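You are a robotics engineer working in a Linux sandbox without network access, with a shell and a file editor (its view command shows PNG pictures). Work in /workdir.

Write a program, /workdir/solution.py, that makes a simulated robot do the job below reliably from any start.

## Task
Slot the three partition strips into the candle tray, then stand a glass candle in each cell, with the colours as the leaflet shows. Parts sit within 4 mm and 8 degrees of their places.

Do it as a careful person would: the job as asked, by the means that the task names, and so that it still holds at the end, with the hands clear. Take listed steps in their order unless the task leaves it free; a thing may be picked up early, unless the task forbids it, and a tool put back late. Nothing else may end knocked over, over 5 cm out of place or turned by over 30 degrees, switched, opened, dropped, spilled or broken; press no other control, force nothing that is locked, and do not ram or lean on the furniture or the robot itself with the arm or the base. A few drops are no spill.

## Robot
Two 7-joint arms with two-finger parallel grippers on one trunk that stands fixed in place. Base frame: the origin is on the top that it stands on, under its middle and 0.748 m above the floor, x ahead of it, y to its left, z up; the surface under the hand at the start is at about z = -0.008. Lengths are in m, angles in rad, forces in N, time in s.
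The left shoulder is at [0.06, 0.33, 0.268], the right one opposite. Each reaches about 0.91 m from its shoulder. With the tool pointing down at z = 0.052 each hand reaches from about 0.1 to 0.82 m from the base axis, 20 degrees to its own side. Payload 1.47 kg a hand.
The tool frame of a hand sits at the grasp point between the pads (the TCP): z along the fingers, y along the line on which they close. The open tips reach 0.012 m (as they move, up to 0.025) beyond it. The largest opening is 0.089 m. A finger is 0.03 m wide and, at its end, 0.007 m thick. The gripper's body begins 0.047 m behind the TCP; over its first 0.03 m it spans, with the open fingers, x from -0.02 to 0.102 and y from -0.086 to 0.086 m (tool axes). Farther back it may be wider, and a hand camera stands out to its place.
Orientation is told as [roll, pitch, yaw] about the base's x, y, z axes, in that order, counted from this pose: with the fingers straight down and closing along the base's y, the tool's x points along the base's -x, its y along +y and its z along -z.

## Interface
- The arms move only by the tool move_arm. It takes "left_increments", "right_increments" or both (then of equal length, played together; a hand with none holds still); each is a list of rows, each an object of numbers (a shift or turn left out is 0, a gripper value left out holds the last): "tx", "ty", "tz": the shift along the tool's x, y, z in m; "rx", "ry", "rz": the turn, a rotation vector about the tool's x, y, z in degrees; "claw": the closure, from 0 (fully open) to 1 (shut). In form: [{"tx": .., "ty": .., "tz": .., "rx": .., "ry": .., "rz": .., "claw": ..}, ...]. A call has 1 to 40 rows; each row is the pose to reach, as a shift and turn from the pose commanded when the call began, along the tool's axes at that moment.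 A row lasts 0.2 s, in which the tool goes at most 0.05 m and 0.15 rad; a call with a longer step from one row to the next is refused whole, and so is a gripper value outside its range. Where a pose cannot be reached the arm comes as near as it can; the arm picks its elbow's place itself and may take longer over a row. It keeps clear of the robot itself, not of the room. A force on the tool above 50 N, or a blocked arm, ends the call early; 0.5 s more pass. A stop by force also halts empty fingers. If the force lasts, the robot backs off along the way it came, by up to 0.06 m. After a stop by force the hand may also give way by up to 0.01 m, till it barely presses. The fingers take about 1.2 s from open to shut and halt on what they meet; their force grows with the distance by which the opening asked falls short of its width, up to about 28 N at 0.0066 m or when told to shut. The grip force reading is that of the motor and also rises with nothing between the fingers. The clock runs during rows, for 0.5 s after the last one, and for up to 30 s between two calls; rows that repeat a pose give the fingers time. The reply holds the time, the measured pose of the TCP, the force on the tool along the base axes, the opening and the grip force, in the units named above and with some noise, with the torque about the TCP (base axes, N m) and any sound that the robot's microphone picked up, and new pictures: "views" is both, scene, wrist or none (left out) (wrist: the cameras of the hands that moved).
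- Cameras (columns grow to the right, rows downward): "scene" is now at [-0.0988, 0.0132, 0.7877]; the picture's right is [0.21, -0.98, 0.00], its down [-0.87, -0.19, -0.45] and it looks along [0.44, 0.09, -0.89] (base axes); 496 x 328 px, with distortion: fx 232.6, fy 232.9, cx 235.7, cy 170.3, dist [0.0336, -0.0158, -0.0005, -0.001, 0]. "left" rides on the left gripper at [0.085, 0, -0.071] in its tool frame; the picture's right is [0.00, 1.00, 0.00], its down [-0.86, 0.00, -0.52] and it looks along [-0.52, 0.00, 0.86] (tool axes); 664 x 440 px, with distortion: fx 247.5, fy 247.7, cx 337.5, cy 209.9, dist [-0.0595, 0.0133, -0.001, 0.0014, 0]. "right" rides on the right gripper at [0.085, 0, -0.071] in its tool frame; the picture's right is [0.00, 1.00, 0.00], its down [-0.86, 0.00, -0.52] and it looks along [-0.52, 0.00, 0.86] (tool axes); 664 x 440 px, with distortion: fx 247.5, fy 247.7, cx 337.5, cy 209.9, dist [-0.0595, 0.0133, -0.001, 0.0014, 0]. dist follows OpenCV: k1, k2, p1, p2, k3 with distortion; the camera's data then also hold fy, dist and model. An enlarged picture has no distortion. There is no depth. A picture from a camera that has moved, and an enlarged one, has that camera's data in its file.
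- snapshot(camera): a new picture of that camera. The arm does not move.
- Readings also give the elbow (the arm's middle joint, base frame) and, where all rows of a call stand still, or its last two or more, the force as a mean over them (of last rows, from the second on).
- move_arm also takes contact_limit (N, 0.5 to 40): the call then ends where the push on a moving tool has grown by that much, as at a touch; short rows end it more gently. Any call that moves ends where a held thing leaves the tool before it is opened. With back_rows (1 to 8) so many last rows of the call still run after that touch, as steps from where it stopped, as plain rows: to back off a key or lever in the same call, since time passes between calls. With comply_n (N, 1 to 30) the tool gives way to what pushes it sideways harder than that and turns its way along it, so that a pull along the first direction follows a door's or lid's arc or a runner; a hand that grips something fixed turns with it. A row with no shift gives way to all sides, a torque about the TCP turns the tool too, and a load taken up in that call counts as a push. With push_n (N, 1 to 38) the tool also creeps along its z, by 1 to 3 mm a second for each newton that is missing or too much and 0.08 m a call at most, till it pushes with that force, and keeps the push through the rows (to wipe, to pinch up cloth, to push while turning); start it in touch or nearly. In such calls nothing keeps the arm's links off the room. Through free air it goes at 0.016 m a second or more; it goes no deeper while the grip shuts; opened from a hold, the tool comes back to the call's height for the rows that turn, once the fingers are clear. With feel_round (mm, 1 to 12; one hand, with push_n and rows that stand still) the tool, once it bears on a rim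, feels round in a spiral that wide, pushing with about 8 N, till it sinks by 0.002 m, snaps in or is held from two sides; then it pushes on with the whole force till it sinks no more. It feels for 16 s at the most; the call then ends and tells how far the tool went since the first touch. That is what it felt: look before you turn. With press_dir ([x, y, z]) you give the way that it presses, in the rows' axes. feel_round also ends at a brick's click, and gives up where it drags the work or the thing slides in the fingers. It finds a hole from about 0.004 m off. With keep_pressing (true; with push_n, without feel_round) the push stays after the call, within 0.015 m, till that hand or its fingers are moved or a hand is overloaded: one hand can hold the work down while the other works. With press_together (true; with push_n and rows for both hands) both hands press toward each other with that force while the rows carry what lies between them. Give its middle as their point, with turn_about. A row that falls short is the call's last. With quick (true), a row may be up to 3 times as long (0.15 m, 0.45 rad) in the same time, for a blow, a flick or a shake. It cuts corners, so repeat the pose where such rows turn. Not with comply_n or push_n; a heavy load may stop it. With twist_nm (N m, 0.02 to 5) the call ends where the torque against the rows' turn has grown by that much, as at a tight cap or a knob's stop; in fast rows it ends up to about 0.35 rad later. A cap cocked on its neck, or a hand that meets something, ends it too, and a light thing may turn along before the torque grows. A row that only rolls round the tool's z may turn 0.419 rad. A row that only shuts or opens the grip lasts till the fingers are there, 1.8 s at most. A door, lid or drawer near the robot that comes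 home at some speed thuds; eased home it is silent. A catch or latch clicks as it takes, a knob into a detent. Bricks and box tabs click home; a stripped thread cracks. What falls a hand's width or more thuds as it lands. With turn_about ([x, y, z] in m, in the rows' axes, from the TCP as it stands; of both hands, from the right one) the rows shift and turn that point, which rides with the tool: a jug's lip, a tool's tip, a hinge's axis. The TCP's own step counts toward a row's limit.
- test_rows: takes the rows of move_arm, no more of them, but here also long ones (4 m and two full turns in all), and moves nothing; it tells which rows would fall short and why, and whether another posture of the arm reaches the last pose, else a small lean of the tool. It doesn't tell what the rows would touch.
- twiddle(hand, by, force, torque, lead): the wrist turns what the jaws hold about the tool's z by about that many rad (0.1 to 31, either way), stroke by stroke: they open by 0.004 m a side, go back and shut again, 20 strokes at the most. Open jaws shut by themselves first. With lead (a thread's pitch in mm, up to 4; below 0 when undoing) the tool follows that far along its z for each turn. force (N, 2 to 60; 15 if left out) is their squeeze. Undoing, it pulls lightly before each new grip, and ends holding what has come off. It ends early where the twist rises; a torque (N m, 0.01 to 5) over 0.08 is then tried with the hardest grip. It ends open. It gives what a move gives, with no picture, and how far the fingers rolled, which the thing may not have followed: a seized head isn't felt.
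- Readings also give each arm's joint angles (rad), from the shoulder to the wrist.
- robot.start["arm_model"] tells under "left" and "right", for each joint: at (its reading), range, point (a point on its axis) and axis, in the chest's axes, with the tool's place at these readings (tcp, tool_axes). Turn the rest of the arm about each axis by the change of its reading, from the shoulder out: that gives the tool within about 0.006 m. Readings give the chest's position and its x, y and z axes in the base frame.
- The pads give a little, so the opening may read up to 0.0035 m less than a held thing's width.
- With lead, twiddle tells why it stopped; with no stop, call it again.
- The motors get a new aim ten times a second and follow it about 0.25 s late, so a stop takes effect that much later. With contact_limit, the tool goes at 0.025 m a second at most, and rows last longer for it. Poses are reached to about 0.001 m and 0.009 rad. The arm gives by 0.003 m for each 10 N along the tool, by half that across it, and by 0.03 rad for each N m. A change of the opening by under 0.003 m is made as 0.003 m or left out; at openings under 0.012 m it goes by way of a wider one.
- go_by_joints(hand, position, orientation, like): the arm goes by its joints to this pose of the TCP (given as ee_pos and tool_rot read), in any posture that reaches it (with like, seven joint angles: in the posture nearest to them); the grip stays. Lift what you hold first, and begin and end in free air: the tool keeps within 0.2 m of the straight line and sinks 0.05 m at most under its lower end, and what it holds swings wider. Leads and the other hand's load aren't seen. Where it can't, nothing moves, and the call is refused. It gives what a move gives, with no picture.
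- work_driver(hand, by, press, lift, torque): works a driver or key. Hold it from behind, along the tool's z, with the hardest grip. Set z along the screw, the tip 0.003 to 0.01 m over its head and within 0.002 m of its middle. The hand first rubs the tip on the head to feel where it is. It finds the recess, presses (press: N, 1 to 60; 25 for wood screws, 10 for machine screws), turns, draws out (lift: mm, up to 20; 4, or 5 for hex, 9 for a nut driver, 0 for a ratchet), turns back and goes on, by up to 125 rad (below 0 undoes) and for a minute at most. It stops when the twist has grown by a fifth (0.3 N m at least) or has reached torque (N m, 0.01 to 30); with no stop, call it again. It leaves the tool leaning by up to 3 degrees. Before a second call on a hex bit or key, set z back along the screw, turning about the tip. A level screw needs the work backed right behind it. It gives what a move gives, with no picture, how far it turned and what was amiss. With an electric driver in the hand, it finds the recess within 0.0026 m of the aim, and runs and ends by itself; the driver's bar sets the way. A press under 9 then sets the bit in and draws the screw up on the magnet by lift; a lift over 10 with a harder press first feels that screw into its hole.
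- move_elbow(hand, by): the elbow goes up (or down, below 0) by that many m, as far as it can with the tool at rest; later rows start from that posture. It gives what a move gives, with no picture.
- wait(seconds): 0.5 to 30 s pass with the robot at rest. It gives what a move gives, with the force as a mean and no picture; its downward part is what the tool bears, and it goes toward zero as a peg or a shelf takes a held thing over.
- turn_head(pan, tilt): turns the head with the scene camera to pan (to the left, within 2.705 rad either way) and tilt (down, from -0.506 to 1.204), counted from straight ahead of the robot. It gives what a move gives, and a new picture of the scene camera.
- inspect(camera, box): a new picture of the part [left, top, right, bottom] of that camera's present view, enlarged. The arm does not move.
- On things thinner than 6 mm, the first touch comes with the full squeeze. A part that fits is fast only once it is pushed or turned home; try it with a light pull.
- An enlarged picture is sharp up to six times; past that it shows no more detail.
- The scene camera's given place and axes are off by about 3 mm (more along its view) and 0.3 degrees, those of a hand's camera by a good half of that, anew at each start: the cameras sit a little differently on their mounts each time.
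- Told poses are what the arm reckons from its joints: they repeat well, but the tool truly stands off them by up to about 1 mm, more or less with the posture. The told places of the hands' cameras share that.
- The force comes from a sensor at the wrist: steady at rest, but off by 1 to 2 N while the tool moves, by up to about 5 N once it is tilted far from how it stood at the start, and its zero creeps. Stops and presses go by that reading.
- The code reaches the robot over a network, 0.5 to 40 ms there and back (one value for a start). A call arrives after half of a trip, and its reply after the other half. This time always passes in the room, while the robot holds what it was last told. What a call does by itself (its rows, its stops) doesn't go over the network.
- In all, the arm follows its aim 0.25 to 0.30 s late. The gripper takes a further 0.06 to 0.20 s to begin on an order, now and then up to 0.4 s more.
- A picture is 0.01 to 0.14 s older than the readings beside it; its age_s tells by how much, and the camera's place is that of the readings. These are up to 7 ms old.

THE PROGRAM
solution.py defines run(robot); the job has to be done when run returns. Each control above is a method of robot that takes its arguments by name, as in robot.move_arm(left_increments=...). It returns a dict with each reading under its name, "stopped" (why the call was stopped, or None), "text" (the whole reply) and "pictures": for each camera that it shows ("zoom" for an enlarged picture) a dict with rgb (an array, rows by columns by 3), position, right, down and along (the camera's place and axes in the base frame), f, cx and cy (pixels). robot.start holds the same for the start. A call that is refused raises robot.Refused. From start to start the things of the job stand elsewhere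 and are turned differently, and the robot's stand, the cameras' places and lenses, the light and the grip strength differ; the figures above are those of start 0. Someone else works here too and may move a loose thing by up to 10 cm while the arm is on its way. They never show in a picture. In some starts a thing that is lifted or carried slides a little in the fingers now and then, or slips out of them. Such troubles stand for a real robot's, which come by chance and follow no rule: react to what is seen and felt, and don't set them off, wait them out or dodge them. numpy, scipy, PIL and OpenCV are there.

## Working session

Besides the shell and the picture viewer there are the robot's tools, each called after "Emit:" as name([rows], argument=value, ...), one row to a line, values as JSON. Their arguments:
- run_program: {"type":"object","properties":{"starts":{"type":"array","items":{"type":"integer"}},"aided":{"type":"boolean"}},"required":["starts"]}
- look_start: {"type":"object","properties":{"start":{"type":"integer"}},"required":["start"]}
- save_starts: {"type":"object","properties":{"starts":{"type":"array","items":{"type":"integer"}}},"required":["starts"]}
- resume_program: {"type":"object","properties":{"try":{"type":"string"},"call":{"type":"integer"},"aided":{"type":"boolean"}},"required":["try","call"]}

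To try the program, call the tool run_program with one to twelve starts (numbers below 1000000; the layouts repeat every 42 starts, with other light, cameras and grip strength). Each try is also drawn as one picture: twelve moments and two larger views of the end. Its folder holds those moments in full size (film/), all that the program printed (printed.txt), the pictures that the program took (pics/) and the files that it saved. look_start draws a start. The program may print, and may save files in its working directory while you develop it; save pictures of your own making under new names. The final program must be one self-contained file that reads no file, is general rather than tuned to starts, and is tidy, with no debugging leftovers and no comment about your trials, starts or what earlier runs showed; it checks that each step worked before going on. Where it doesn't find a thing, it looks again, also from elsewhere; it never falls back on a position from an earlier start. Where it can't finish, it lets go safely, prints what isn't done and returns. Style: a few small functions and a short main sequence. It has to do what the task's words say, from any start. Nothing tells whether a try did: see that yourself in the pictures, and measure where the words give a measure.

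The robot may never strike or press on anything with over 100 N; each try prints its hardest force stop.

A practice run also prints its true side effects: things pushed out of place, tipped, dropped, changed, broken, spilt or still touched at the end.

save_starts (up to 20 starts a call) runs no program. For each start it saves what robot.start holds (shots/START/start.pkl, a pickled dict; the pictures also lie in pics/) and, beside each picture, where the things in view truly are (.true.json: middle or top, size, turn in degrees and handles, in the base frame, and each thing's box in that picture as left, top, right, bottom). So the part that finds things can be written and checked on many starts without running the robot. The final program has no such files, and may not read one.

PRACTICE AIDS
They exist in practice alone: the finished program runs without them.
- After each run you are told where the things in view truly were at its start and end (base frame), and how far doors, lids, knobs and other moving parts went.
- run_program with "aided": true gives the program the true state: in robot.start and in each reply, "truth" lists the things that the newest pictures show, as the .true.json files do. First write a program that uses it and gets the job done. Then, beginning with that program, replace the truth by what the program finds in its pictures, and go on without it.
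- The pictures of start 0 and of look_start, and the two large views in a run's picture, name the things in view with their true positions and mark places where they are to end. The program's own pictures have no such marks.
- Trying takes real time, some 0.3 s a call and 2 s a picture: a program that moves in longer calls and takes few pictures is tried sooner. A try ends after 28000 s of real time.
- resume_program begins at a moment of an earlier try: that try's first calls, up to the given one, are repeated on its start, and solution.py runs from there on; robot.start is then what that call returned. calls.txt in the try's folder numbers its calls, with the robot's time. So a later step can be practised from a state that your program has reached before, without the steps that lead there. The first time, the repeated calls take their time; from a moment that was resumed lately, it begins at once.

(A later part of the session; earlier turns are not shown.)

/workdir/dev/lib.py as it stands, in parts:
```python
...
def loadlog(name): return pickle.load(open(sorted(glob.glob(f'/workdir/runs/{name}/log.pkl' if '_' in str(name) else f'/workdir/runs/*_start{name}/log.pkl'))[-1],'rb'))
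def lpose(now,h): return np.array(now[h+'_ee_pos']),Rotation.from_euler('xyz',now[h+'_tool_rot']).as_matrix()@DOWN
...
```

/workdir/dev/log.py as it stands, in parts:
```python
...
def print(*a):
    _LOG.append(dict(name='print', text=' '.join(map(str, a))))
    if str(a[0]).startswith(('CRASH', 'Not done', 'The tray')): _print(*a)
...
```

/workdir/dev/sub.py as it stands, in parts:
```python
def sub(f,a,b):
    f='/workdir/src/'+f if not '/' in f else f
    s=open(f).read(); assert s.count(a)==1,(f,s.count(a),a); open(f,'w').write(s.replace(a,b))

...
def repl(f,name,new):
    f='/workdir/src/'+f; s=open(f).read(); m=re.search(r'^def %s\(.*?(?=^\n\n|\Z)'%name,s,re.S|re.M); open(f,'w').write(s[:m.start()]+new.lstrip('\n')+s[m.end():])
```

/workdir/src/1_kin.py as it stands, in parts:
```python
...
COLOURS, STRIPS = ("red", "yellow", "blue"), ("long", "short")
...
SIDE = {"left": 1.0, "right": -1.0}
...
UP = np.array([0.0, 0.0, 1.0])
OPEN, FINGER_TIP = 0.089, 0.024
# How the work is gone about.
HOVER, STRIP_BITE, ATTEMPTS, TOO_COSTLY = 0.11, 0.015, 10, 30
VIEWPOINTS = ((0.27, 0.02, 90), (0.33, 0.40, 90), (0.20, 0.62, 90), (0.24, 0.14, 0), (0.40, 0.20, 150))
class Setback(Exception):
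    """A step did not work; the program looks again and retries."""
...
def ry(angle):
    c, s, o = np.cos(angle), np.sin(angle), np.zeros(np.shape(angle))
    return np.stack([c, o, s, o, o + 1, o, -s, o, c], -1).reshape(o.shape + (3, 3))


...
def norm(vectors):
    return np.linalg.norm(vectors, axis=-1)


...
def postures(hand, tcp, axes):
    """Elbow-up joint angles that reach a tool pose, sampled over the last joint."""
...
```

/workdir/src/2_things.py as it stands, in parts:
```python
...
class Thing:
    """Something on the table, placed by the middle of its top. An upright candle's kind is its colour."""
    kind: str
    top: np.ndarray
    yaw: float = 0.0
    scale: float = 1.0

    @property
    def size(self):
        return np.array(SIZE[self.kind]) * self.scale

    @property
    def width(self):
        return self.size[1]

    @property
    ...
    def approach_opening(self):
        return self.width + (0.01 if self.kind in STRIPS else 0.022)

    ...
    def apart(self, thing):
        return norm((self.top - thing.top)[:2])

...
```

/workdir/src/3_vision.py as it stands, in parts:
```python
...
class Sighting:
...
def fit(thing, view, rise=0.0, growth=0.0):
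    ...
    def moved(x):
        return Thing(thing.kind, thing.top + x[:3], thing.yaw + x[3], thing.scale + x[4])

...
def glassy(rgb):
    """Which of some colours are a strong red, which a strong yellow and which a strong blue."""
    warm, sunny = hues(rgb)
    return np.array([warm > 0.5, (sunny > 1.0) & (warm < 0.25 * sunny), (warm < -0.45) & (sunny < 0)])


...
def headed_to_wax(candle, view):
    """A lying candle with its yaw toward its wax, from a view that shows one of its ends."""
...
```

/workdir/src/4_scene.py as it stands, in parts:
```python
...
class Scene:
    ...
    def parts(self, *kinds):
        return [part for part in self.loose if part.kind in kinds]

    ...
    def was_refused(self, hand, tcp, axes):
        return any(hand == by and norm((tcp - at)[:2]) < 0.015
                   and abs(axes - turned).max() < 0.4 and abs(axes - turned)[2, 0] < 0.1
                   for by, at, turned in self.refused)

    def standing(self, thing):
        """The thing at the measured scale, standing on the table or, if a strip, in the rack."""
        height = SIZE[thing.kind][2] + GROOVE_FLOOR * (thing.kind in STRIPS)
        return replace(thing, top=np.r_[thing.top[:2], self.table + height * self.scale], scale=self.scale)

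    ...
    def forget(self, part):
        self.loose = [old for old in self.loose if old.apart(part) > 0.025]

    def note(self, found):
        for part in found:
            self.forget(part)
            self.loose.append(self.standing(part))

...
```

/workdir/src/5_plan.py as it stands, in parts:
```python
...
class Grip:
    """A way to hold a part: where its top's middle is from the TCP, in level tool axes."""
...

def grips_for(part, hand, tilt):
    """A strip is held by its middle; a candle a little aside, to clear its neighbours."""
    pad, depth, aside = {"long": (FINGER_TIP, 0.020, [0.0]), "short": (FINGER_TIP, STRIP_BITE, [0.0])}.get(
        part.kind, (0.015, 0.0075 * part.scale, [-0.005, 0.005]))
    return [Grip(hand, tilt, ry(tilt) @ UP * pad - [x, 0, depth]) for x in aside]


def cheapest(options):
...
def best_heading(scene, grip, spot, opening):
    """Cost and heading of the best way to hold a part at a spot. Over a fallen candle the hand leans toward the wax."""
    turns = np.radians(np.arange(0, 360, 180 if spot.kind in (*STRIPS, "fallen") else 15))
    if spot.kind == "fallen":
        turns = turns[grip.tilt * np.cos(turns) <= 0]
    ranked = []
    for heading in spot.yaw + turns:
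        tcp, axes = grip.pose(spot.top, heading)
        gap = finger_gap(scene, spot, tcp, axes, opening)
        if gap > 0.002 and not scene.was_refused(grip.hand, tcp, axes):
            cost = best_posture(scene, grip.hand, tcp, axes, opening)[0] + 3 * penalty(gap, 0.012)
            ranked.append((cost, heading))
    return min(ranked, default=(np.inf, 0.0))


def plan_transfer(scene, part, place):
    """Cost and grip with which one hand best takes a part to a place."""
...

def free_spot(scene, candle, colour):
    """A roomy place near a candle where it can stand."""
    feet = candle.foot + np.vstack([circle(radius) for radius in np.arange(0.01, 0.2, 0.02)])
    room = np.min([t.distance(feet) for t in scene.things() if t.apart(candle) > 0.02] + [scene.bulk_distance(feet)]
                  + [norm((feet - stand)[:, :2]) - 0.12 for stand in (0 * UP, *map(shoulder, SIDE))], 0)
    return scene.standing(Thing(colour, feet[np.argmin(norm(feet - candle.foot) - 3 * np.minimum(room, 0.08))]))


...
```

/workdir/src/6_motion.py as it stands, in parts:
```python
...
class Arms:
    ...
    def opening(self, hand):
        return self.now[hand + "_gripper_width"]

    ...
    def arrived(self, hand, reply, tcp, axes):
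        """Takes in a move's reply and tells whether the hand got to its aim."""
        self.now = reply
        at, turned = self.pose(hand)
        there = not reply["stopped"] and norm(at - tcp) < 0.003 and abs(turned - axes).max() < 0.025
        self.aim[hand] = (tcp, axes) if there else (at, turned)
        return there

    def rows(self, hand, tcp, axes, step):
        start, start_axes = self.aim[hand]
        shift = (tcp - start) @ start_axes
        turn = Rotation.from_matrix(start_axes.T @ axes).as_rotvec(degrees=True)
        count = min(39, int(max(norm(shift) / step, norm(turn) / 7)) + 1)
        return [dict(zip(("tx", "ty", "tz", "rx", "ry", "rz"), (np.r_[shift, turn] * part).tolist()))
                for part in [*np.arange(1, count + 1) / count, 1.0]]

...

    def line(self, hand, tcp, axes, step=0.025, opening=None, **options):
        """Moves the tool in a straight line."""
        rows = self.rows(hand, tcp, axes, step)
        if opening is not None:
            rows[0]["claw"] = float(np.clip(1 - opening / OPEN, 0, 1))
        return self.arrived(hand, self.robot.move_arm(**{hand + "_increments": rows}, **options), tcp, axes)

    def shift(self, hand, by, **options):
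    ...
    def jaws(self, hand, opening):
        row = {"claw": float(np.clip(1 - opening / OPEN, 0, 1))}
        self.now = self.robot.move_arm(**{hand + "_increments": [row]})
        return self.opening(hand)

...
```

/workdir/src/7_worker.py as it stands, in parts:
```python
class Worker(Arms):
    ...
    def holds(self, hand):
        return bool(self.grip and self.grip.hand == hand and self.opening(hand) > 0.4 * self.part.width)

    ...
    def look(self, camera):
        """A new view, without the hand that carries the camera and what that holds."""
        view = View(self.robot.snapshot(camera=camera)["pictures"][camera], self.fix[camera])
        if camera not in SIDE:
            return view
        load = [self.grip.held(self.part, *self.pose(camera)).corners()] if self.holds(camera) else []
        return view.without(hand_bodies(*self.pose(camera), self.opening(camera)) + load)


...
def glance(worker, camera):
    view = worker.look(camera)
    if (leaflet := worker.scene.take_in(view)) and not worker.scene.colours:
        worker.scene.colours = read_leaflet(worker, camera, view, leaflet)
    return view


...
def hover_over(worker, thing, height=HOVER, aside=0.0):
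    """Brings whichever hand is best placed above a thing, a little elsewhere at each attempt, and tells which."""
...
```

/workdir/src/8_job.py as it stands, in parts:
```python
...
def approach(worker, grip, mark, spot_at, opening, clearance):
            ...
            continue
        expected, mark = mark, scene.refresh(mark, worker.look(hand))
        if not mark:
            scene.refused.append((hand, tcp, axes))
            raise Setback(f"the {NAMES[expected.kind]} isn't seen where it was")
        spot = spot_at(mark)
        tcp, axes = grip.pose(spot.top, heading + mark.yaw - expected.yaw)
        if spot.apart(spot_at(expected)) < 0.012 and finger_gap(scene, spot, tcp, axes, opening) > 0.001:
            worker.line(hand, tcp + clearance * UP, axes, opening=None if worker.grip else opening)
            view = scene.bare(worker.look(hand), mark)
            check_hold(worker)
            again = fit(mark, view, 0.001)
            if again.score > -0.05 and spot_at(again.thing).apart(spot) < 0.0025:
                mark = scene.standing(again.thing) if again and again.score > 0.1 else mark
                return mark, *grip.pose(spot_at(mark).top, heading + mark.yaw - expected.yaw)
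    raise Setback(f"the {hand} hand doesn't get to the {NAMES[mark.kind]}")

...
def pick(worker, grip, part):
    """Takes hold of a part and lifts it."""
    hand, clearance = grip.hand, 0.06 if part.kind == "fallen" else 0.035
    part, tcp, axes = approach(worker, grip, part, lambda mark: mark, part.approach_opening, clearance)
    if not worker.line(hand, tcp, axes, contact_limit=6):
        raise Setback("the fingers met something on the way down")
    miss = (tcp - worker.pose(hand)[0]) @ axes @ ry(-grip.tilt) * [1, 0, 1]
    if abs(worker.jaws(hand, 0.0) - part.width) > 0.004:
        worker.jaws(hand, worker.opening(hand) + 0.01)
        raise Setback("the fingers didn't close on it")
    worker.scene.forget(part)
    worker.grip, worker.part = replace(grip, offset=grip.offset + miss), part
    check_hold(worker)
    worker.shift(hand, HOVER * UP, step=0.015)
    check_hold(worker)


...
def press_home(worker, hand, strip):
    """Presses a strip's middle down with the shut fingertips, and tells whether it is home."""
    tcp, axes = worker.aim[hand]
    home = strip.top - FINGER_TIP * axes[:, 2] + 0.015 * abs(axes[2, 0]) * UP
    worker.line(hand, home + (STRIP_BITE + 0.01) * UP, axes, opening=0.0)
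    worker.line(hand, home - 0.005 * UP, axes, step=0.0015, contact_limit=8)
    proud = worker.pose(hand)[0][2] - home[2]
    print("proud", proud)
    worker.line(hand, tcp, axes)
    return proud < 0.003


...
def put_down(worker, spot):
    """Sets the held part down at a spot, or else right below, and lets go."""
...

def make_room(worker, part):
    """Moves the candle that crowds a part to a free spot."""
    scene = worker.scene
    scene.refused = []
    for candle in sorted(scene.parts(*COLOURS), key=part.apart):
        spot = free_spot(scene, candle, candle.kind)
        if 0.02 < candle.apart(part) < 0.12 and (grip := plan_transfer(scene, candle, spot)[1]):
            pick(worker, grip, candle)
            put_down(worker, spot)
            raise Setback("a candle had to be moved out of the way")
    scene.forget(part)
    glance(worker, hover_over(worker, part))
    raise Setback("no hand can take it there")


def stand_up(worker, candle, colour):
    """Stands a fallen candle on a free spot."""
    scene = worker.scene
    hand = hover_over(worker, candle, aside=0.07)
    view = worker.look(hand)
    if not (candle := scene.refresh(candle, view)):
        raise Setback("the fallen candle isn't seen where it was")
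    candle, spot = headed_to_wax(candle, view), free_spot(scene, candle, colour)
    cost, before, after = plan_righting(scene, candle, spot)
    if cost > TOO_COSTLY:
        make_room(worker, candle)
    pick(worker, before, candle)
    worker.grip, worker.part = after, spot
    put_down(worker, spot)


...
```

View /workdir/view/a.png

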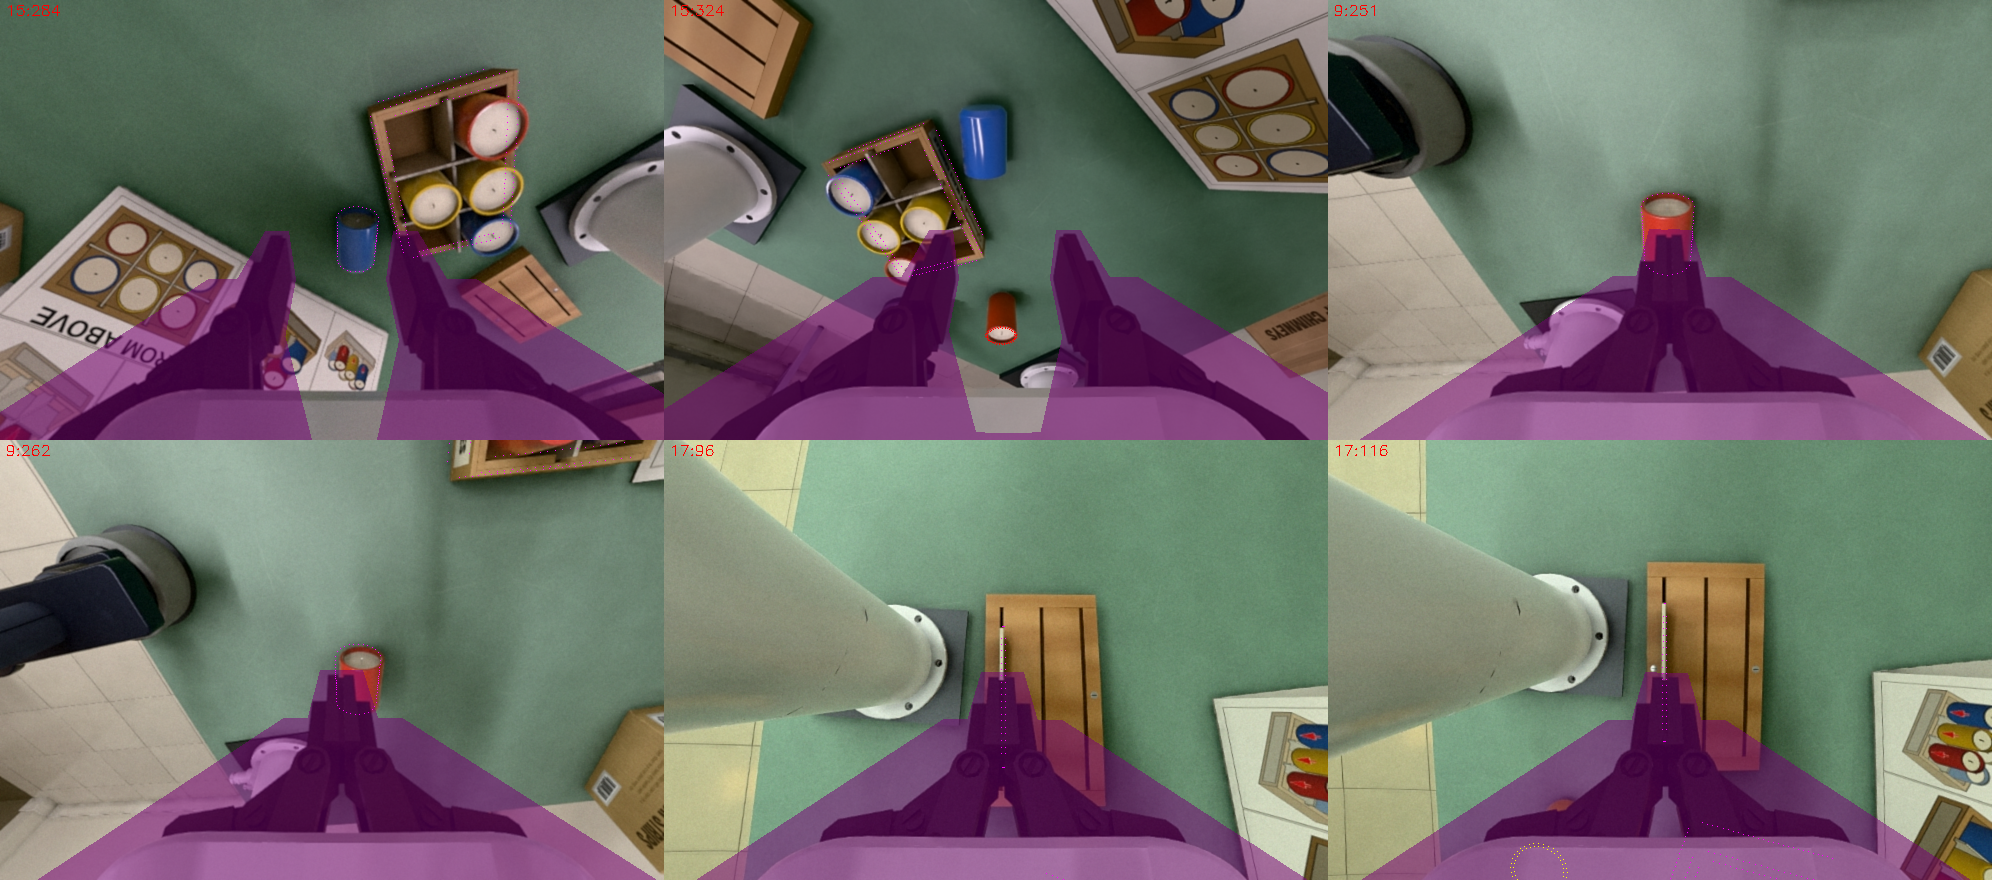

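```bash
cd /workdir && cat > dev/tr.py <<'E'
exec(open('dev/lib.py').read())
# usage: run a b : per call tool pose and the true strip/candle nearest the tool, tray shift
L=loadlog(sys.argv[1]); a,b=map(int,sys.argv[2:4]); now=L[0]['reply']; T0=None
for e in L:
    r=e.get('reply')
    if r and 'left_ee_pos' in r: now=r
    if not a<=e.get('n',-1)<=b: continue
    h='left' if 'left' in str(e['args']) else 'right'; p,R=lpose(now,h); out=''
    T=[t for t in (r or {}).get('truth',[]) if 'strip' in t['name'] or 'glass' in t['name']]
    if T and e['name']=='snapshot':
        t=min(T,key=lambda t:norm(t['centre']-p)); out='%s %s tilt %s'%(t['name'][:5],((t['centre']-p)@R*1000).round(1),t['tilt'])
        out+=''.join(' tray %s %s'%(t['centre'][:2],t['yaw']) for t in r['truth'] if t['name']=='candle tray')
    print(e['n'],now['clock'],'/'.join(e['stack'][-3:]),h[0],(p*1000).round(1),np.degrees(now[h+'_tool_rot']).round(),np.array(now[h+'_contact_force']).round(1),now[h+'_gripper_width'],out,'REF' if 'refused' in e else (r.get('stopped') or '')[25:60])
E
python dev/tr.py 14 80 96 | grep -v hop; python dev/tr.py 10 64 71; python dev/tr.py 17 138 164| grep -v hop;  python dev/tr.py 13 41 44; python dev/tr.py 20 197 200
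```

```text
80 117.5 find_parts/look r [238.2 235.  169.5] [ -0.   0. -85.] [-0.1  0.4 -0.5] 0.0 short [  0.7   0.3 140.5] tilt 0 tray [0.262, 0.011] -91.0 
82 119.0 approach/visit/can_reach r [237.1 240.  171.7] [ -0.   0. -84.] [ 0.3  0.7 -0.3] 0.0  
83 119.0 pick/approach/look r [237.1 240.  171.7] [ -0.   0. -84.] [ 0.3  0.7 -0.3] 0.0 short [ -4.1   0.9 142.7] tilt 0 tray [0.262, 0.011] -91.0 
84 121.5 pick/approach/line r [238.2 241.   97. ] [ -0.   0. -84.] [ 0.2  0.4 -0.3] 0.0128  
85 121.5 pick/approach/look r [238.2 241.   97. ] [ -0.   0. -84.] [ 0.2  0.4 -0.3] 0.0128 short [-5.  -0.5 68. ] tilt 0 tray [0.262, 0.011] -91.0 
86 123.8 pick/line r [237.  242.9  61.4] [ -0.   0. -84.] [ 0.1  0.3 -0.3] 0.0128  
87 125.2 pick/jaws r [237.2 242.9  61.5] [  0.   0. -84.] [-0.3  0.1  0. ] 0.0032  
88 127.5 pick/shift/line r [236.4 243.  171.8] [  0.   0. -85.] [-0.1  0.8 -0.4] 0.0032  
91 130.8 approach/visit/can_reach r [261.8 -18.6 184.3] [ -0.   0. 179.] [-0.1  0.6 -0.2] 0.0032  
92 130.8 place/approach/look r [261.8 -18.6 184.3] [ -0.   0. 179.] [-0.1  0.6 -0.2] 0.0032 short [-7.8 -0.3 31.3] tilt 0 tray [0.262, 0.011] -91.0 
93 132.7 place/approach/line r [262.2 -19.  116.3] [ -0.   0. 179.] [ 0.1  0.2 -0.4] 0.0032  
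94 132.7 place/approach/look r [262.2 -19.  116.3] [ -0.   0. 179.] [ 0.1  0.2 -0.4] 0.0032 short [-7.2 -0.8 31.3] tilt 0 tray [0.262, 0.011] -91.0 
95 139.6 place/lower/line r [262.2 -18.   94.2] [ -0.  -0. 179.] [0.  0.  0.6] 0.0032  hand): the force on the tool change
96 140.5 lower/shift/line r [262.2 -18.   94. ] [ -0.  -0. 179.] [0.  0.  1.6] 0.0032  
64 86.8 place/approach/look r [206.1 211.4 158.2] [  -0.   14. -174.] [ 0.3  0.5 -0.1] 0.0028 long  [-0.5  0.1 25.9] tilt 0 tray [0.211, 0.212] -174.0 
65 88.7 place/approach/line r [204.8 210.9  97.9] [   0.   14. -175.] [-0.2  0.  -0.3] 0.0028  
66 88.7 place/approach/look r [204.8 210.9  97.9] [   0.   14. -175.] [-0.2  0.  -0.3] 0.0028 long  [-0.  -0.6 25.7] tilt 0 tray [0.211, 0.212] -174.0 
67 94.9 place/lower/line r [205.5 211.7  78.2] [   0.   14. -174.] [ 0.  -0.1  0.1] 0.0028  hand): the force on the tool change
68 95.8 lower/shift/line r [205.7 211.8  78.1] [   0.   14. -175.] [ 0.1 -0.1 -0.4] 0.0028  
69 104.4 place/lower/line r [205.1 211.9  47.7] [   0.   14. -175.] [ 0.  -0.8  2.5] 0.0028  
70 105.4 place/lower/line r [205.  211.8  47.7] [   0.   14. -175.] [ 0.2 -0.2  1. ] 0.0028  and): the force on the tool changed
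71 106.8 place/let_go/jaws r [205.5 211.8  47.9] [  -0.   15. -174.] [ 0.3 -0.2  0.2] 0.0129  
140 210.0 approach/visit/can_reach r [184.9 296.3 171.7] [  0.  14. -87.] [-0.1  0.   0.3] 0.0  
141 210.0 pick/approach/look r [184.9 296.3 171.7] [  0.  14. -87.] [-0.1  0.   0.3] 0.0 short [-31.9   0.  142.2] tilt 0 tray [0.305, 0.033] 166.0 
142 212.5 pick/approach/line r [183.5 295.6  95.2] [  0.  14. -87.] [ 0.  -0.3  0.2] 0.0127  
143 212.5 pick/approach/look r [183.5 295.6  95.2] [  0.  14. -87.] [ 0.  -0.3  0.2] 0.0127 short [-13.    1.7  68.1] tilt 0 tray [0.305, 0.033] 166.0 
144 214.7 pick/line r [184.4 295.2  60.8] [  0.  14. -87.] [0.2 0.  0.3] 0.0127  
145 216.0 pick/jaws r [184.4 295.2  60.8] [  0.  14. -87.] [0.1 0.2 0.3] 0.0031  
146 218.4 pick/shift/line r [184.3 294.4 170.6] [  0.  14. -87.] [0.  0.1 0.5] 0.0031  
149 221.0 approach/visit/can_reach r [274.1  34.8 183.7] [  -0.   14. -104.] [0.2 0.1 0.2] 0.0031  
150 221.0 place/approach/look r [274.1  34.8 183.7] [  -0.   14. -104.] [0.2 0.1 0.2] 0.0031 short [-3.3 -0.3 34.9] tilt 0 tray [0.305, 0.033] 166.0 
151 222.9 place/approach/line r [273.1  35.1 115.2] [  -0.   14. -104.] [ 0.2 -0.3  0.2] 0.0031  
152 222.9 place/approach/look r [273.1  35.1 115.2] [  -0.   14. -104.] [ 0.2 -0.3  0.2] 0.0031 short [-3.6 -0.3 34.4] tilt 0 tray [0.305, 0.033] 166.0 
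153 229.6 place/lower/line r [274.4  36.3  93.5] [  -0.   14. -104.] [0.4 0.3 1. ] 0.0031  hand): the force on the tool change
154 230.6 lower/shift/line r [273.9  36.5  93.5] [   0.   14. -104.] [1.5 0.4 2.9] 0.0031  
155 231.6 lower/shift/line r [274.1  35.8  95.6] [  -0.   14. -104.] [-0.3  0.3  0.1] 0.0031  
156 232.5 place/lower/line r [274.1  37.   95.9] [  -0.   14. -104.] [-0.1 -0.1  0. ] 0.0031  
157 233.6 place/lower/line r [274.9  37.2  95.5] [  -0.   14. -104.] [ 0.1 -0.5  0.6] 0.0031  and): the force on the tool changed
158 234.7 lower/shift/line r [275.1  37.4  95.1] [  -0.   14. -104.] [ 0.  -0.2  1.9] 0.0031  
159 235.7 lower/shift/line r [274.4  36.9  97.5] [  -0.   14. -104.] [ 0.1 -0.1 -0.1] 0.0031  
160 236.7 place/lower/line r [273.6  35.9  97.5] [   0.   14. -104.] [0.4 0.3 0.1] 0.0031  
161 244.0 place/lower/line r [274.1  36.2  73.7] [   0.   14. -104.] [0.4 0.  1.2] 0.0031  hand): the force on the tool change
162 244.9 place/let_go/jaws r [274.3  36.2  74.2] [   0.   14. -104.] [1.2 0.  1.7] 0.0127  
163 246.9 rise/shift/line r [274.2  36.2 159.4] [   0.   14. -104.] [0.1 0.2 0.1] 0.0127  
164 246.9 is_seated/look r [274.2  36.2 159.4] [   0.   14. -104.] [0.1 0.2 0.1] 0.0127 short [-28.4  -2.5 132.5] tilt 1 tray [0.303, 0.034] 166.0 
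41 59.0 visit/travel/hop l [249.1 351.7 169. ] [  -0.    0. -169.] [ 0.6 -0.6  0.1] 0.0888  
42 59.0 hover_over/visit/can_reach l [249.1 351.7 169. ] [  -0.    0. -169.] [ 0.6 -0.6  0.1] 0.0888  
43 59.0 find_parts/look l [249.1 351.7 169. ] [  -0.    0. -169.] [ 0.6 -0.6  0.1] 0.0888 short [ -0.  -0. 141.] tilt 0 tray [0.179, 0.157] 150.0 
44 61.1 park/travel/hop l [304.2 320.1 210.3] [  25.   -8. -176.] [ 1.   0.1 -0.5] 0.0888  
197 311.2 place/let_go/jaws l [259.6  34.9  74.3] [ 0.  0. 95.] [0.1 0.2 0. ] 0.0528  
198 313.1 rise/shift/line l [259.4  35.1 159.5] [ 0.  0. 95.] [ 0.  -0.1  0.3] 0.0528  
199 313.1 is_seated/look l [259.4  35.1 159.5] [ 0.  0. 95.] [ 0.  -0.1  0.3] 0.0528 glass [  5.1  -0.2 127.5] tilt 0 tray [0.262, -0.032] -115.0 
200 316.1 visit/travel/hop l [ 289.8 -170.4  200. ] [-2.  6. 99.] [-0.3 -0.8  0.8] 0.0528  
```

```bash
cd /workdir && python - <<'E'
import sys,re; sys.path.insert(0,'dev')
from sub import *
sub('7_worker.py','''        """A new view, without the hand that carries the camera and what that holds."""
''','''        """A new view, without the hand that carries the camera and what that holds. An empty hand opens for it."""
        if camera in SIDE and not self.grip and self.opening(camera) < OPEN - 0.005:
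            self.jaws(camera, OPEN)
''')
sub('8_job.py',', axes, opening=None if worker.grip else opening)',', axes)')
sub('8_job.py','0.06 if part.kind == "fallen" else 0.035','0.075 if part.kind == "fallen" else 0.04')
sub('8_job.py','''    if not worker.line(hand, tcp, axes, contact_limit=6):''','''    worker.jaws(hand, part.approach_opening)
    if not worker.line(hand, tcp, axes, contact_limit=6):''')
sub('8_job.py','''    worker.line(hand, home + (STRIP_BITE + 0.01) * UP, axes, opening=0.0)
''','''    worker.jaws(hand, 0.0)
    worker.line(hand, home + (STRIP_BITE + 0.01) * UP, axes)
''')
sub('6_motion.py','step=0.025, opening=None, **options','step=0.025, **options')
sub('6_motion.py','''        rows = self.rows(hand, tcp, axes, step)
        if opening is not None:
            rows[0]["claw"] = float(np.clip(1 - opening / OPEN, 0, 1))
        return self.arrived(hand, self.robot.move_arm(**{hand + "_increments": rows}, **options), tcp, axes)
''','''        reply = self.robot.move_arm(**{hand + "_increments": self.rows(hand, tcp, axes, step)}, **options)
        return self.arrived(hand, reply, tcp, axes)
''')
sub('3_vision.py','(warm < -0.45) & (sunny < 0)]','warm + 2 * sunny < -0.7]')
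sub('3_vision.py','Thing(thing.kind, thing.top + x[:3], thing.yaw + x[3], thing.scale + x[4])','replace(thing, top=thing.top + x[:3], yaw=thing.yaw + x[3], scale=thing.scale + x[4])')
sub('2_things.py','''    scale: float = 1.0
''','''    scale: float = 1.0
    taken_by_ends: bool = False
''')
sub('2_things.py','return self.size[1]','return self.size[0 if self.taken_by_ends else 1]')
sub('2_things.py','return self.width + (0.01 if self.kind in STRIPS else 0.022)','return self.width + (0.02 if self.kind in COLOURS else 0.01)')
sub('5_plan.py','turns[grip.tilt * np.cos(turns) <= 0]','turns + np.pi / 2 if spot.taken_by_ends else turns[grip.tilt * np.cos(turns) <= 0]')
sub('5_plan.py','''        if gap > 0.002 and not scene.was_refused(grip.hand, tcp, axes):''','''        if gap > 0.002 and not scene.was_refused(grip.hand, tcp, axes) and len(postures(grip.hand, tcp + HOVER * UP, axes)):''')
repl('5_plan.py','grips_for','''
def grips_for(part, hand, tilt):
    """Ways to hold a part by its top: an upright candle a little aside, to clear its neighbours."""
    if part.kind in COLOURS:
        return [Grip(hand, tilt, ry(tilt) @ UP * 0.015 - [x, 0, 0.0075 * part.scale]) for x in (-0.005, 0.005)]
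    return [Grip(hand, tilt, ry(tilt) @ UP * FINGER_TIP - UP * BITE[part.kind])]
''')
sub('1_kin.py','HOVER, STRIP_BITE, ATTEMPTS, TOO_COSTLY = 0.11, 0.015, 10, 30','HOVER, ATTEMPTS, TOO_COSTLY = 0.11, 12, 30\nBITE = {"long": 0.02, "short": 0.015, "fallen": 0.023}')
s=open('src/8_job.py').read().replace('STRIP_BITE','BITE["short"]'); open('src/8_job.py','w').write(s)
sub('5_plan.py','''def free_spot(scene, candle, colour):
    """A roomy place near a candle where it can stand."""''','''def free_spot(scene, candle):
    """The candle at a roomy place near where it is."""''')
sub('5_plan.py','scene.standing(Thing(colour, feet[','scene.standing(replace(candle, top=feet[')
repl('8_job.py','make_room','''
def make_room(worker, part):
    """Moves a candle that crowds a part to a free spot, or else the part itself if it is a fallen candle."""
    scene = worker.scene
    candles = [candle for candle in scene.parts(*COLOURS) if 0.02 < candle.apart(part) < 0.09]
    candles += [replace(candle, taken_by_ends=True) for candle in scene.parts("fallen") if candle.apart(part) < 0.02]
    for candle in sorted(candles, key=part.apart):
        spot = free_spot(scene, candle)
        if grip := plan_transfer(scene, candle, spot)[1]:
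            pick(worker, grip, candle)
            put_down(worker, spot)
            raise Setback("a candle had to be moved first")
    scene.refused = []
    scene.forget(part)
    glance(worker, hover_over(worker, part))
    raise Setback("no hand can take it there")
''')
sub('8_job.py','''Moves a candle that crowds a part to a free spot, or else the part itself if it is a fallen candle.''','''Frees a part that can't be gripped: a fallen candle is moved by its ends, or a candle beside it is moved.''')
sub('8_job.py','''    candle, spot = headed_to_wax(candle, view), free_spot(scene, candle, colour)
''','''    candle, spot = headed_to_wax(candle, view), free_spot(scene, scene.standing(Thing(colour, candle.top)))
''')
sub('4_scene.py','self.loose.append(self.standing(part))','self.loose.append(self.standing(replace(part, taken_by_ends=False)))')
E
./mk.sh x2 log
```

```text
1312 solution.py
```

Emit:
run_program(starts=[15,21,22,23,24,25], aided=true)

```text
start 15: the program ran to its end; ended at 758 s after 476 calls; force stops 0; side effects: none; picture: runs/018_start15/film.png
truly, at the start (base frame, m): candle tray middle [0.205, 0.137, 0.009], turned 65.0 degrees; long partition strip middle [0.259, 0.422, 0.018], turned -85.0 degrees; short partition strip middle [0.182, 0.414, 0.018], turned -85.0 degrees; short partition strip middle [0.22, 0.418, 0.018], turned -85.0 degrees; glass candle middle [0.154, -0.074, 0.023], turned 115.0 degrees; glass candle middle [0.372, 0.327, 0.023], turned 94.0 degrees; glass candle middle [0.236, -0.073, 0.023], turned -58.0 degrees; glass candle middle [0.371, 0.188, 0.023], turned 98.0 degrees; glass candle middle [0.087, -0.2, 0.023], turned 148.0 degrees; glass candle middle [0.34, -0.19, 0.023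], turned -41.0 degrees; leaflet middle [0.562, 0.14, 0.132], turned -82.0 degrees; partition strip carton middle [0.726, -0.273, 0.064], turned -81.0 degrees
truly, at the end (base frame, m): candle tray middle [0.205, 0.135, 0.008], turned 65.0 degrees; long partition strip middle [0.206, 0.135, 0.016], turned 65.0 degrees; short partition strip middle [0.217, 0.159, 0.016], turned 155.0 degrees; short partition strip middle [0.194, 0.111, 0.016], turned 155.0 degrees; glass candle middle [0.158, 0.098, 0.027], turned 135.0 degrees; glass candle middle [0.229, 0.124, 0.027], turned -97.0 degrees; glass candle middle [0.207, 0.075, 0.027], turned -44.0 degrees; glass candle middle [0.204, 0.195, 0.027], turned 102.0 degrees; glass candle middle [0.18, 0.147, 0.027], turned 47.0 degrees; glass candle middle [0.252, 0.172, 0.027], turned -127.0 degrees
The tray is packed.
colours yrbybr table -0.0089 scale 0.9626 real 706 cpu 42

start 21: the program ran to its end; ended at 921 s after 630 calls; force stops 0; side effects: none; picture: runs/018_start21/film.png
truly, at the start (base frame, m): candle tray middle [0.234, -0.03, 0.012], turned -12.0 degrees; long partition strip middle [0.294, 0.172, 0.022], turned -84.0 degrees; short partition strip middle [0.21, 0.162, 0.022], turned -84.0 degrees; short partition strip middle [0.252, 0.167, 0.022], turned -84.0 degrees; glass candle middle [0.45, -0.206, 0.028], turned -41.0 degrees; glass candle middle [0.541, -0.308, 0.028], turned -85.0 degrees; glass candle middle [0.21, -0.196, 0.028], turned -35.0 degrees; glass candle middle [0.313, -0.174, 0.028], turned -59.0 degrees; glass candle middle [0.413, -0.119, 0.028], turned -26.0 degrees; glass candle middle [0.431, 0.031, 0.028], turned -116.0 degrees; leaflet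 middle [0.611, 0.033, 0.13], turned -87.0 degrees; partition strip carton middle [0.772, -0.514, 0.06], turned -80.0 degrees
truly, at the end (base frame, m): candle tray middle [0.235, -0.031, 0.012], turned -11.0 degrees; long partition strip middle [0.236, -0.031, 0.02], turned -11.0 degrees; short partition strip middle [0.264, -0.037, 0.02], turned -101.0 degrees; short partition strip middle [0.207, -0.026, 0.02], turned -102.0 degrees; glass candle middle [0.286, -0.071, 0.032], turned -52.0 degrees; glass candle middle [0.229, -0.06, 0.032], turned -151.0 degrees; glass candle middle [0.164, -0.259, 0.017], turned -31.0 degrees; glass candle middle [0.172, -0.048, 0.032], turned -85.0 degrees; glass candle middle [0.241, -0.003, 0.032], turned 22.0 degrees; glass candle middle [0.425, 0.111, 0.028], turned 101.0 degrees; partition strip carton middle [0.772, -0.514, 0.06], turned -80.0 degrees
Not done: blue candle at (-1, -0.5), red candle at (1, -0.5)
colours yrbybr table -0.0079 scale 1.0457 real 794 cpu 49

start 22: the program ran to its end; ended at 717 s after 450 calls; force stops 0; side effects: none; picture: runs/018_start22/film.png
truly, at the start (base frame, m): candle tray middle [0.234, 0.104, 0.011], turned -56.0 degrees; long partition strip middle [0.306, 0.343, 0.021], turned -90.0 degrees; short partition strip middle [0.221, 0.342, 0.021], turned -90.0 degrees; short partition strip middle [0.264, 0.342, 0.021], turned -90.0 degrees; glass candle middle [0.266, -0.28, 0.027], turned -149.0 degrees; glass candle middle [0.4, 0.037, 0.027], turned 77.0 degrees; glass candle middle [0.414, 0.152, 0.027], turned -157.0 degrees; glass candle middle [0.213, -0.182, 0.027], turned 88.0 degrees; glass candle middle [0.08, -0.208, 0.027],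 turned 30.0 degrees; glass candle middle [0.156, -0.07, 0.027], turned 116.0 degrees; leaflet middle [0.589, 0.059, 0.129], turned -93.0 degrees
truly, at the end (base frame, m): candle tray middle [0.234, 0.103, 0.011], turned -57.0 degrees; long partition strip middle [0.234, 0.103, 0.019], turned 123.0 degrees; short partition strip middle [0.251, 0.079, 0.019], turned -147.0 degrees; short partition strip middle [0.218, 0.127, 0.019], turned -147.0 degrees; glass candle middle [0.243, 0.038, 0.031], turned -131.0 degrees; glass candle middle [0.259, 0.119, 0.031], turned -120.0 degrees; glass candle middle [0.292, 0.07, 0.031], turned -151.0 degrees; glass candle middle [0.178, 0.135, 0.031], turned 47.0 degrees; glass candle middle [0.21, 0.087, 0.031], turned -131.0 degrees; glass candle middle [0.227, 0.168, 0.031], turned -48.0 degrees; partition strip carton middle [0.708, -0.39, 0.061], turned -86.0 degrees
The tray is packed.
colours yrbybr table -0.0091 scale 1.0557 real 658 cpu 40

start 23: the program ran to its end; ended at 850 s after 572 calls; force stops 0; side effects: none; picture: runs/018_start23/film.png
truly, at the start (base frame, m): candle tray middle [0.224, -0.053, 0.017], turned 96.0 degrees; long partition strip middle [0.269, 0.231, 0.027], turned -83.0 degrees; short partition strip middle [0.194, 0.222, 0.027], turned -83.0 degrees; short partition strip middle [0.231, 0.226, 0.027], turned -83.0 degrees; glass candle middle [0.468, -0.265, 0.031], turned 137.0 degrees; glass candle middle [0.439, -0.028, 0.031], turned -153.0 degrees; glass candle middle [0.301, -0.243, 0.031], turned 163.0 degrees; glass candle middle [0.155, 0.082, 0.031], turned -99.0 degrees; glass candle middle [0.236, -0.296, 0.031], turned -74.0 degrees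; glass candle middle [0.348, -0.354, 0.031], turned 29.0 degrees; leaflet middle [0.586, 0.073, 0.135], turned -82.0 degrees; partition strip carton middle [0.756, -0.451, 0.067], turned -79.0 degrees
truly, at the end (base frame, m): candle tray middle [0.225, -0.054, 0.017], turned 96.0 degrees; long partition strip middle [0.224, -0.054, 0.025], turned -84.0 degrees; short partition strip middle [0.222, -0.028, 0.025], turned 6.0 degrees; short partition strip middle [0.227, -0.08, 0.025], turned -174.0 degrees; glass candle middle [0.449, -0.208, 0.031], turned 72.0 degrees; glass candle middle [0.412, 0.013, 0.031], turned -53.0 degrees; glass candle middle [0.256, -0.273, 0.022], turned 124.0 degrees; glass candle middle [0.018, 0.098, 0.022], turned -90.0 degrees; glass candle middle [0.199, -0.057, 0.035], turned -128.0 degrees; glass candle middle [0.203, -0.108, 0.035], turned 126.0 degrees; partition strip carton middle [0.756, -0.451, 0.067], turned -79.0 degrees
Not done: blue candle at (1, 0.5), yellow candle at (0, -0.5), blue candle at (-1, -0.5), red candle at (1, -0.5)
colours yrbybr table -0.0008 scale 0.9300 real 750 cpu 48

start 24: the program ran to its end; ended at 772 s after 493 calls; force stops 0; side effects: none; picture: runs/018_start24/film.png
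truly, at the start (base frame, m): candle tray middle [0.263, 0.046, 0.015], turned -81.0 degrees; long partition strip middle [0.272, 0.264, 0.025], turned -91.0 degrees; short partition strip middle [0.191, 0.266, 0.025], turned -91.0 degrees; short partition strip middle [0.231, 0.265, 0.025], turned -91.0 degrees; glass candle middle [0.195, -0.307, 0.031], turned 70.0 degrees; glass candle middle [0.349, -0.31, 0.031], turned 141.0 degrees; glass candle middle [0.284, -0.125, 0.031], turned -123.0 degrees; glass candle middle [0.252, -0.209, 0.031], turned 75.0 degrees; glass candle middle [0.081, -0.093, 0.031], turned -42.0 degrees; glass candle middle [0.404, -0.206, 0.031], turned 93.0 degrees; leaflet middle [0.546, 0.05, 0.123], turned -77.0 degrees; partition strip carton middle [0.657, -0.478, 0.062], turned -87.0 degrees
truly, at the end (base frame, m): candle tray middle [0.263, 0.051, 0.015], turned -80.0 degrees; long partition strip middle [0.263, 0.051, 0.023], turned -80.0 degrees; short partition strip middle [0.258, 0.078, 0.023], turned -170.0 degrees; short partition strip middle [0.268, 0.023, 0.023], turned -170.0 degrees; glass candle middle [0.246, -0.009, 0.034], turned -41.0 degrees; glass candle middle [0.236, 0.047, 0.034], turned -165.0 degrees; glass candle middle [0.3, 0.001, 0.034], turned -5.0 degrees; glass candle middle [0.227, 0.102, 0.034], turned 37.0 degrees; glass candle middle [0.291, 0.055, 0.034], turned -134.0 degrees; glass candle middle [0.282, 0.111, 0.034], turned 73.0 degrees; partition strip carton middle [0.657, -0.478, 0.062], turned -87.0 degrees
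The tray is packed.
colours yrbybr table -0.0036 scale 1.0040 real 698 cpu 40

start 25: the program ran to its end; ended at 885 s after 583 calls; force stops 0; side effects: none; picture: runs/018_start25/film.png
truly, at the start (base frame, m): candle tray middle [0.159, 0.082, 0.017], turned -72.0 degrees; long partition strip middle [0.279, 0.314, 0.027], turned -88.0 degrees; short partition strip middle [0.2, 0.311, 0.027], turned -88.0 degrees; short partition strip middle [0.24, 0.312, 0.027], turned -88.0 degrees; glass candle middle [0.312, -0.302, 0.032], turned 4.0 degrees; glass candle middle [0.031, -0.226, 0.032], turned 131.0 degrees; glass candle middle [0.338, 0.195, 0.032], turned 39.0 degrees; glass candle middle [0.373, 0.031, 0.032], turned -124.0 degrees; glass candle middle [0.264, -0.198, 0.032], turned -173.0 degrees; glass candle middle [0.189, -0.079, 0.032], turned 63.0 degrees; leaflet middle [0.544, -0.015, 0.125], turned -83.0 degrees; partition strip carton middle [0.699, -0.41, 0.063], turned -84.0 degrees
truly, at the end (base frame, m): candle tray middle [0.159, 0.083, 0.017], turned -72.0 degrees; long partition strip middle [0.159, 0.083, 0.025], turned -72.0 degrees; short partition strip middle [0.151, 0.109, 0.025], turned 18.0 degrees; short partition strip middle [0.167, 0.057, 0.025], turned -162.0 degrees; glass candle middle [0.152, 0.022, 0.036], turned -142.0 degrees; glass candle middle [0.133, 0.074, 0.036], turned 14.0 degrees; glass candle middle [0.116, 0.126, 0.036], turned 72.0 degrees; glass candle middle [0.424, 0.034, 0.034], turned -111.0 degrees; glass candle middle [0.186, 0.09, 0.036], turned -20.0 degrees; glass candle middle [0.269, -0.113, 0.032], turned 107.0 degrees; partition strip carton middle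 [0.699, -0.41, 0.063], turned -84.0 degrees
Not done: blue candle at (-1, -0.5), red candle at (1, -0.5)
colours yrbybr table -0.0023 scale 0.9861 real 777 cpu 48
```

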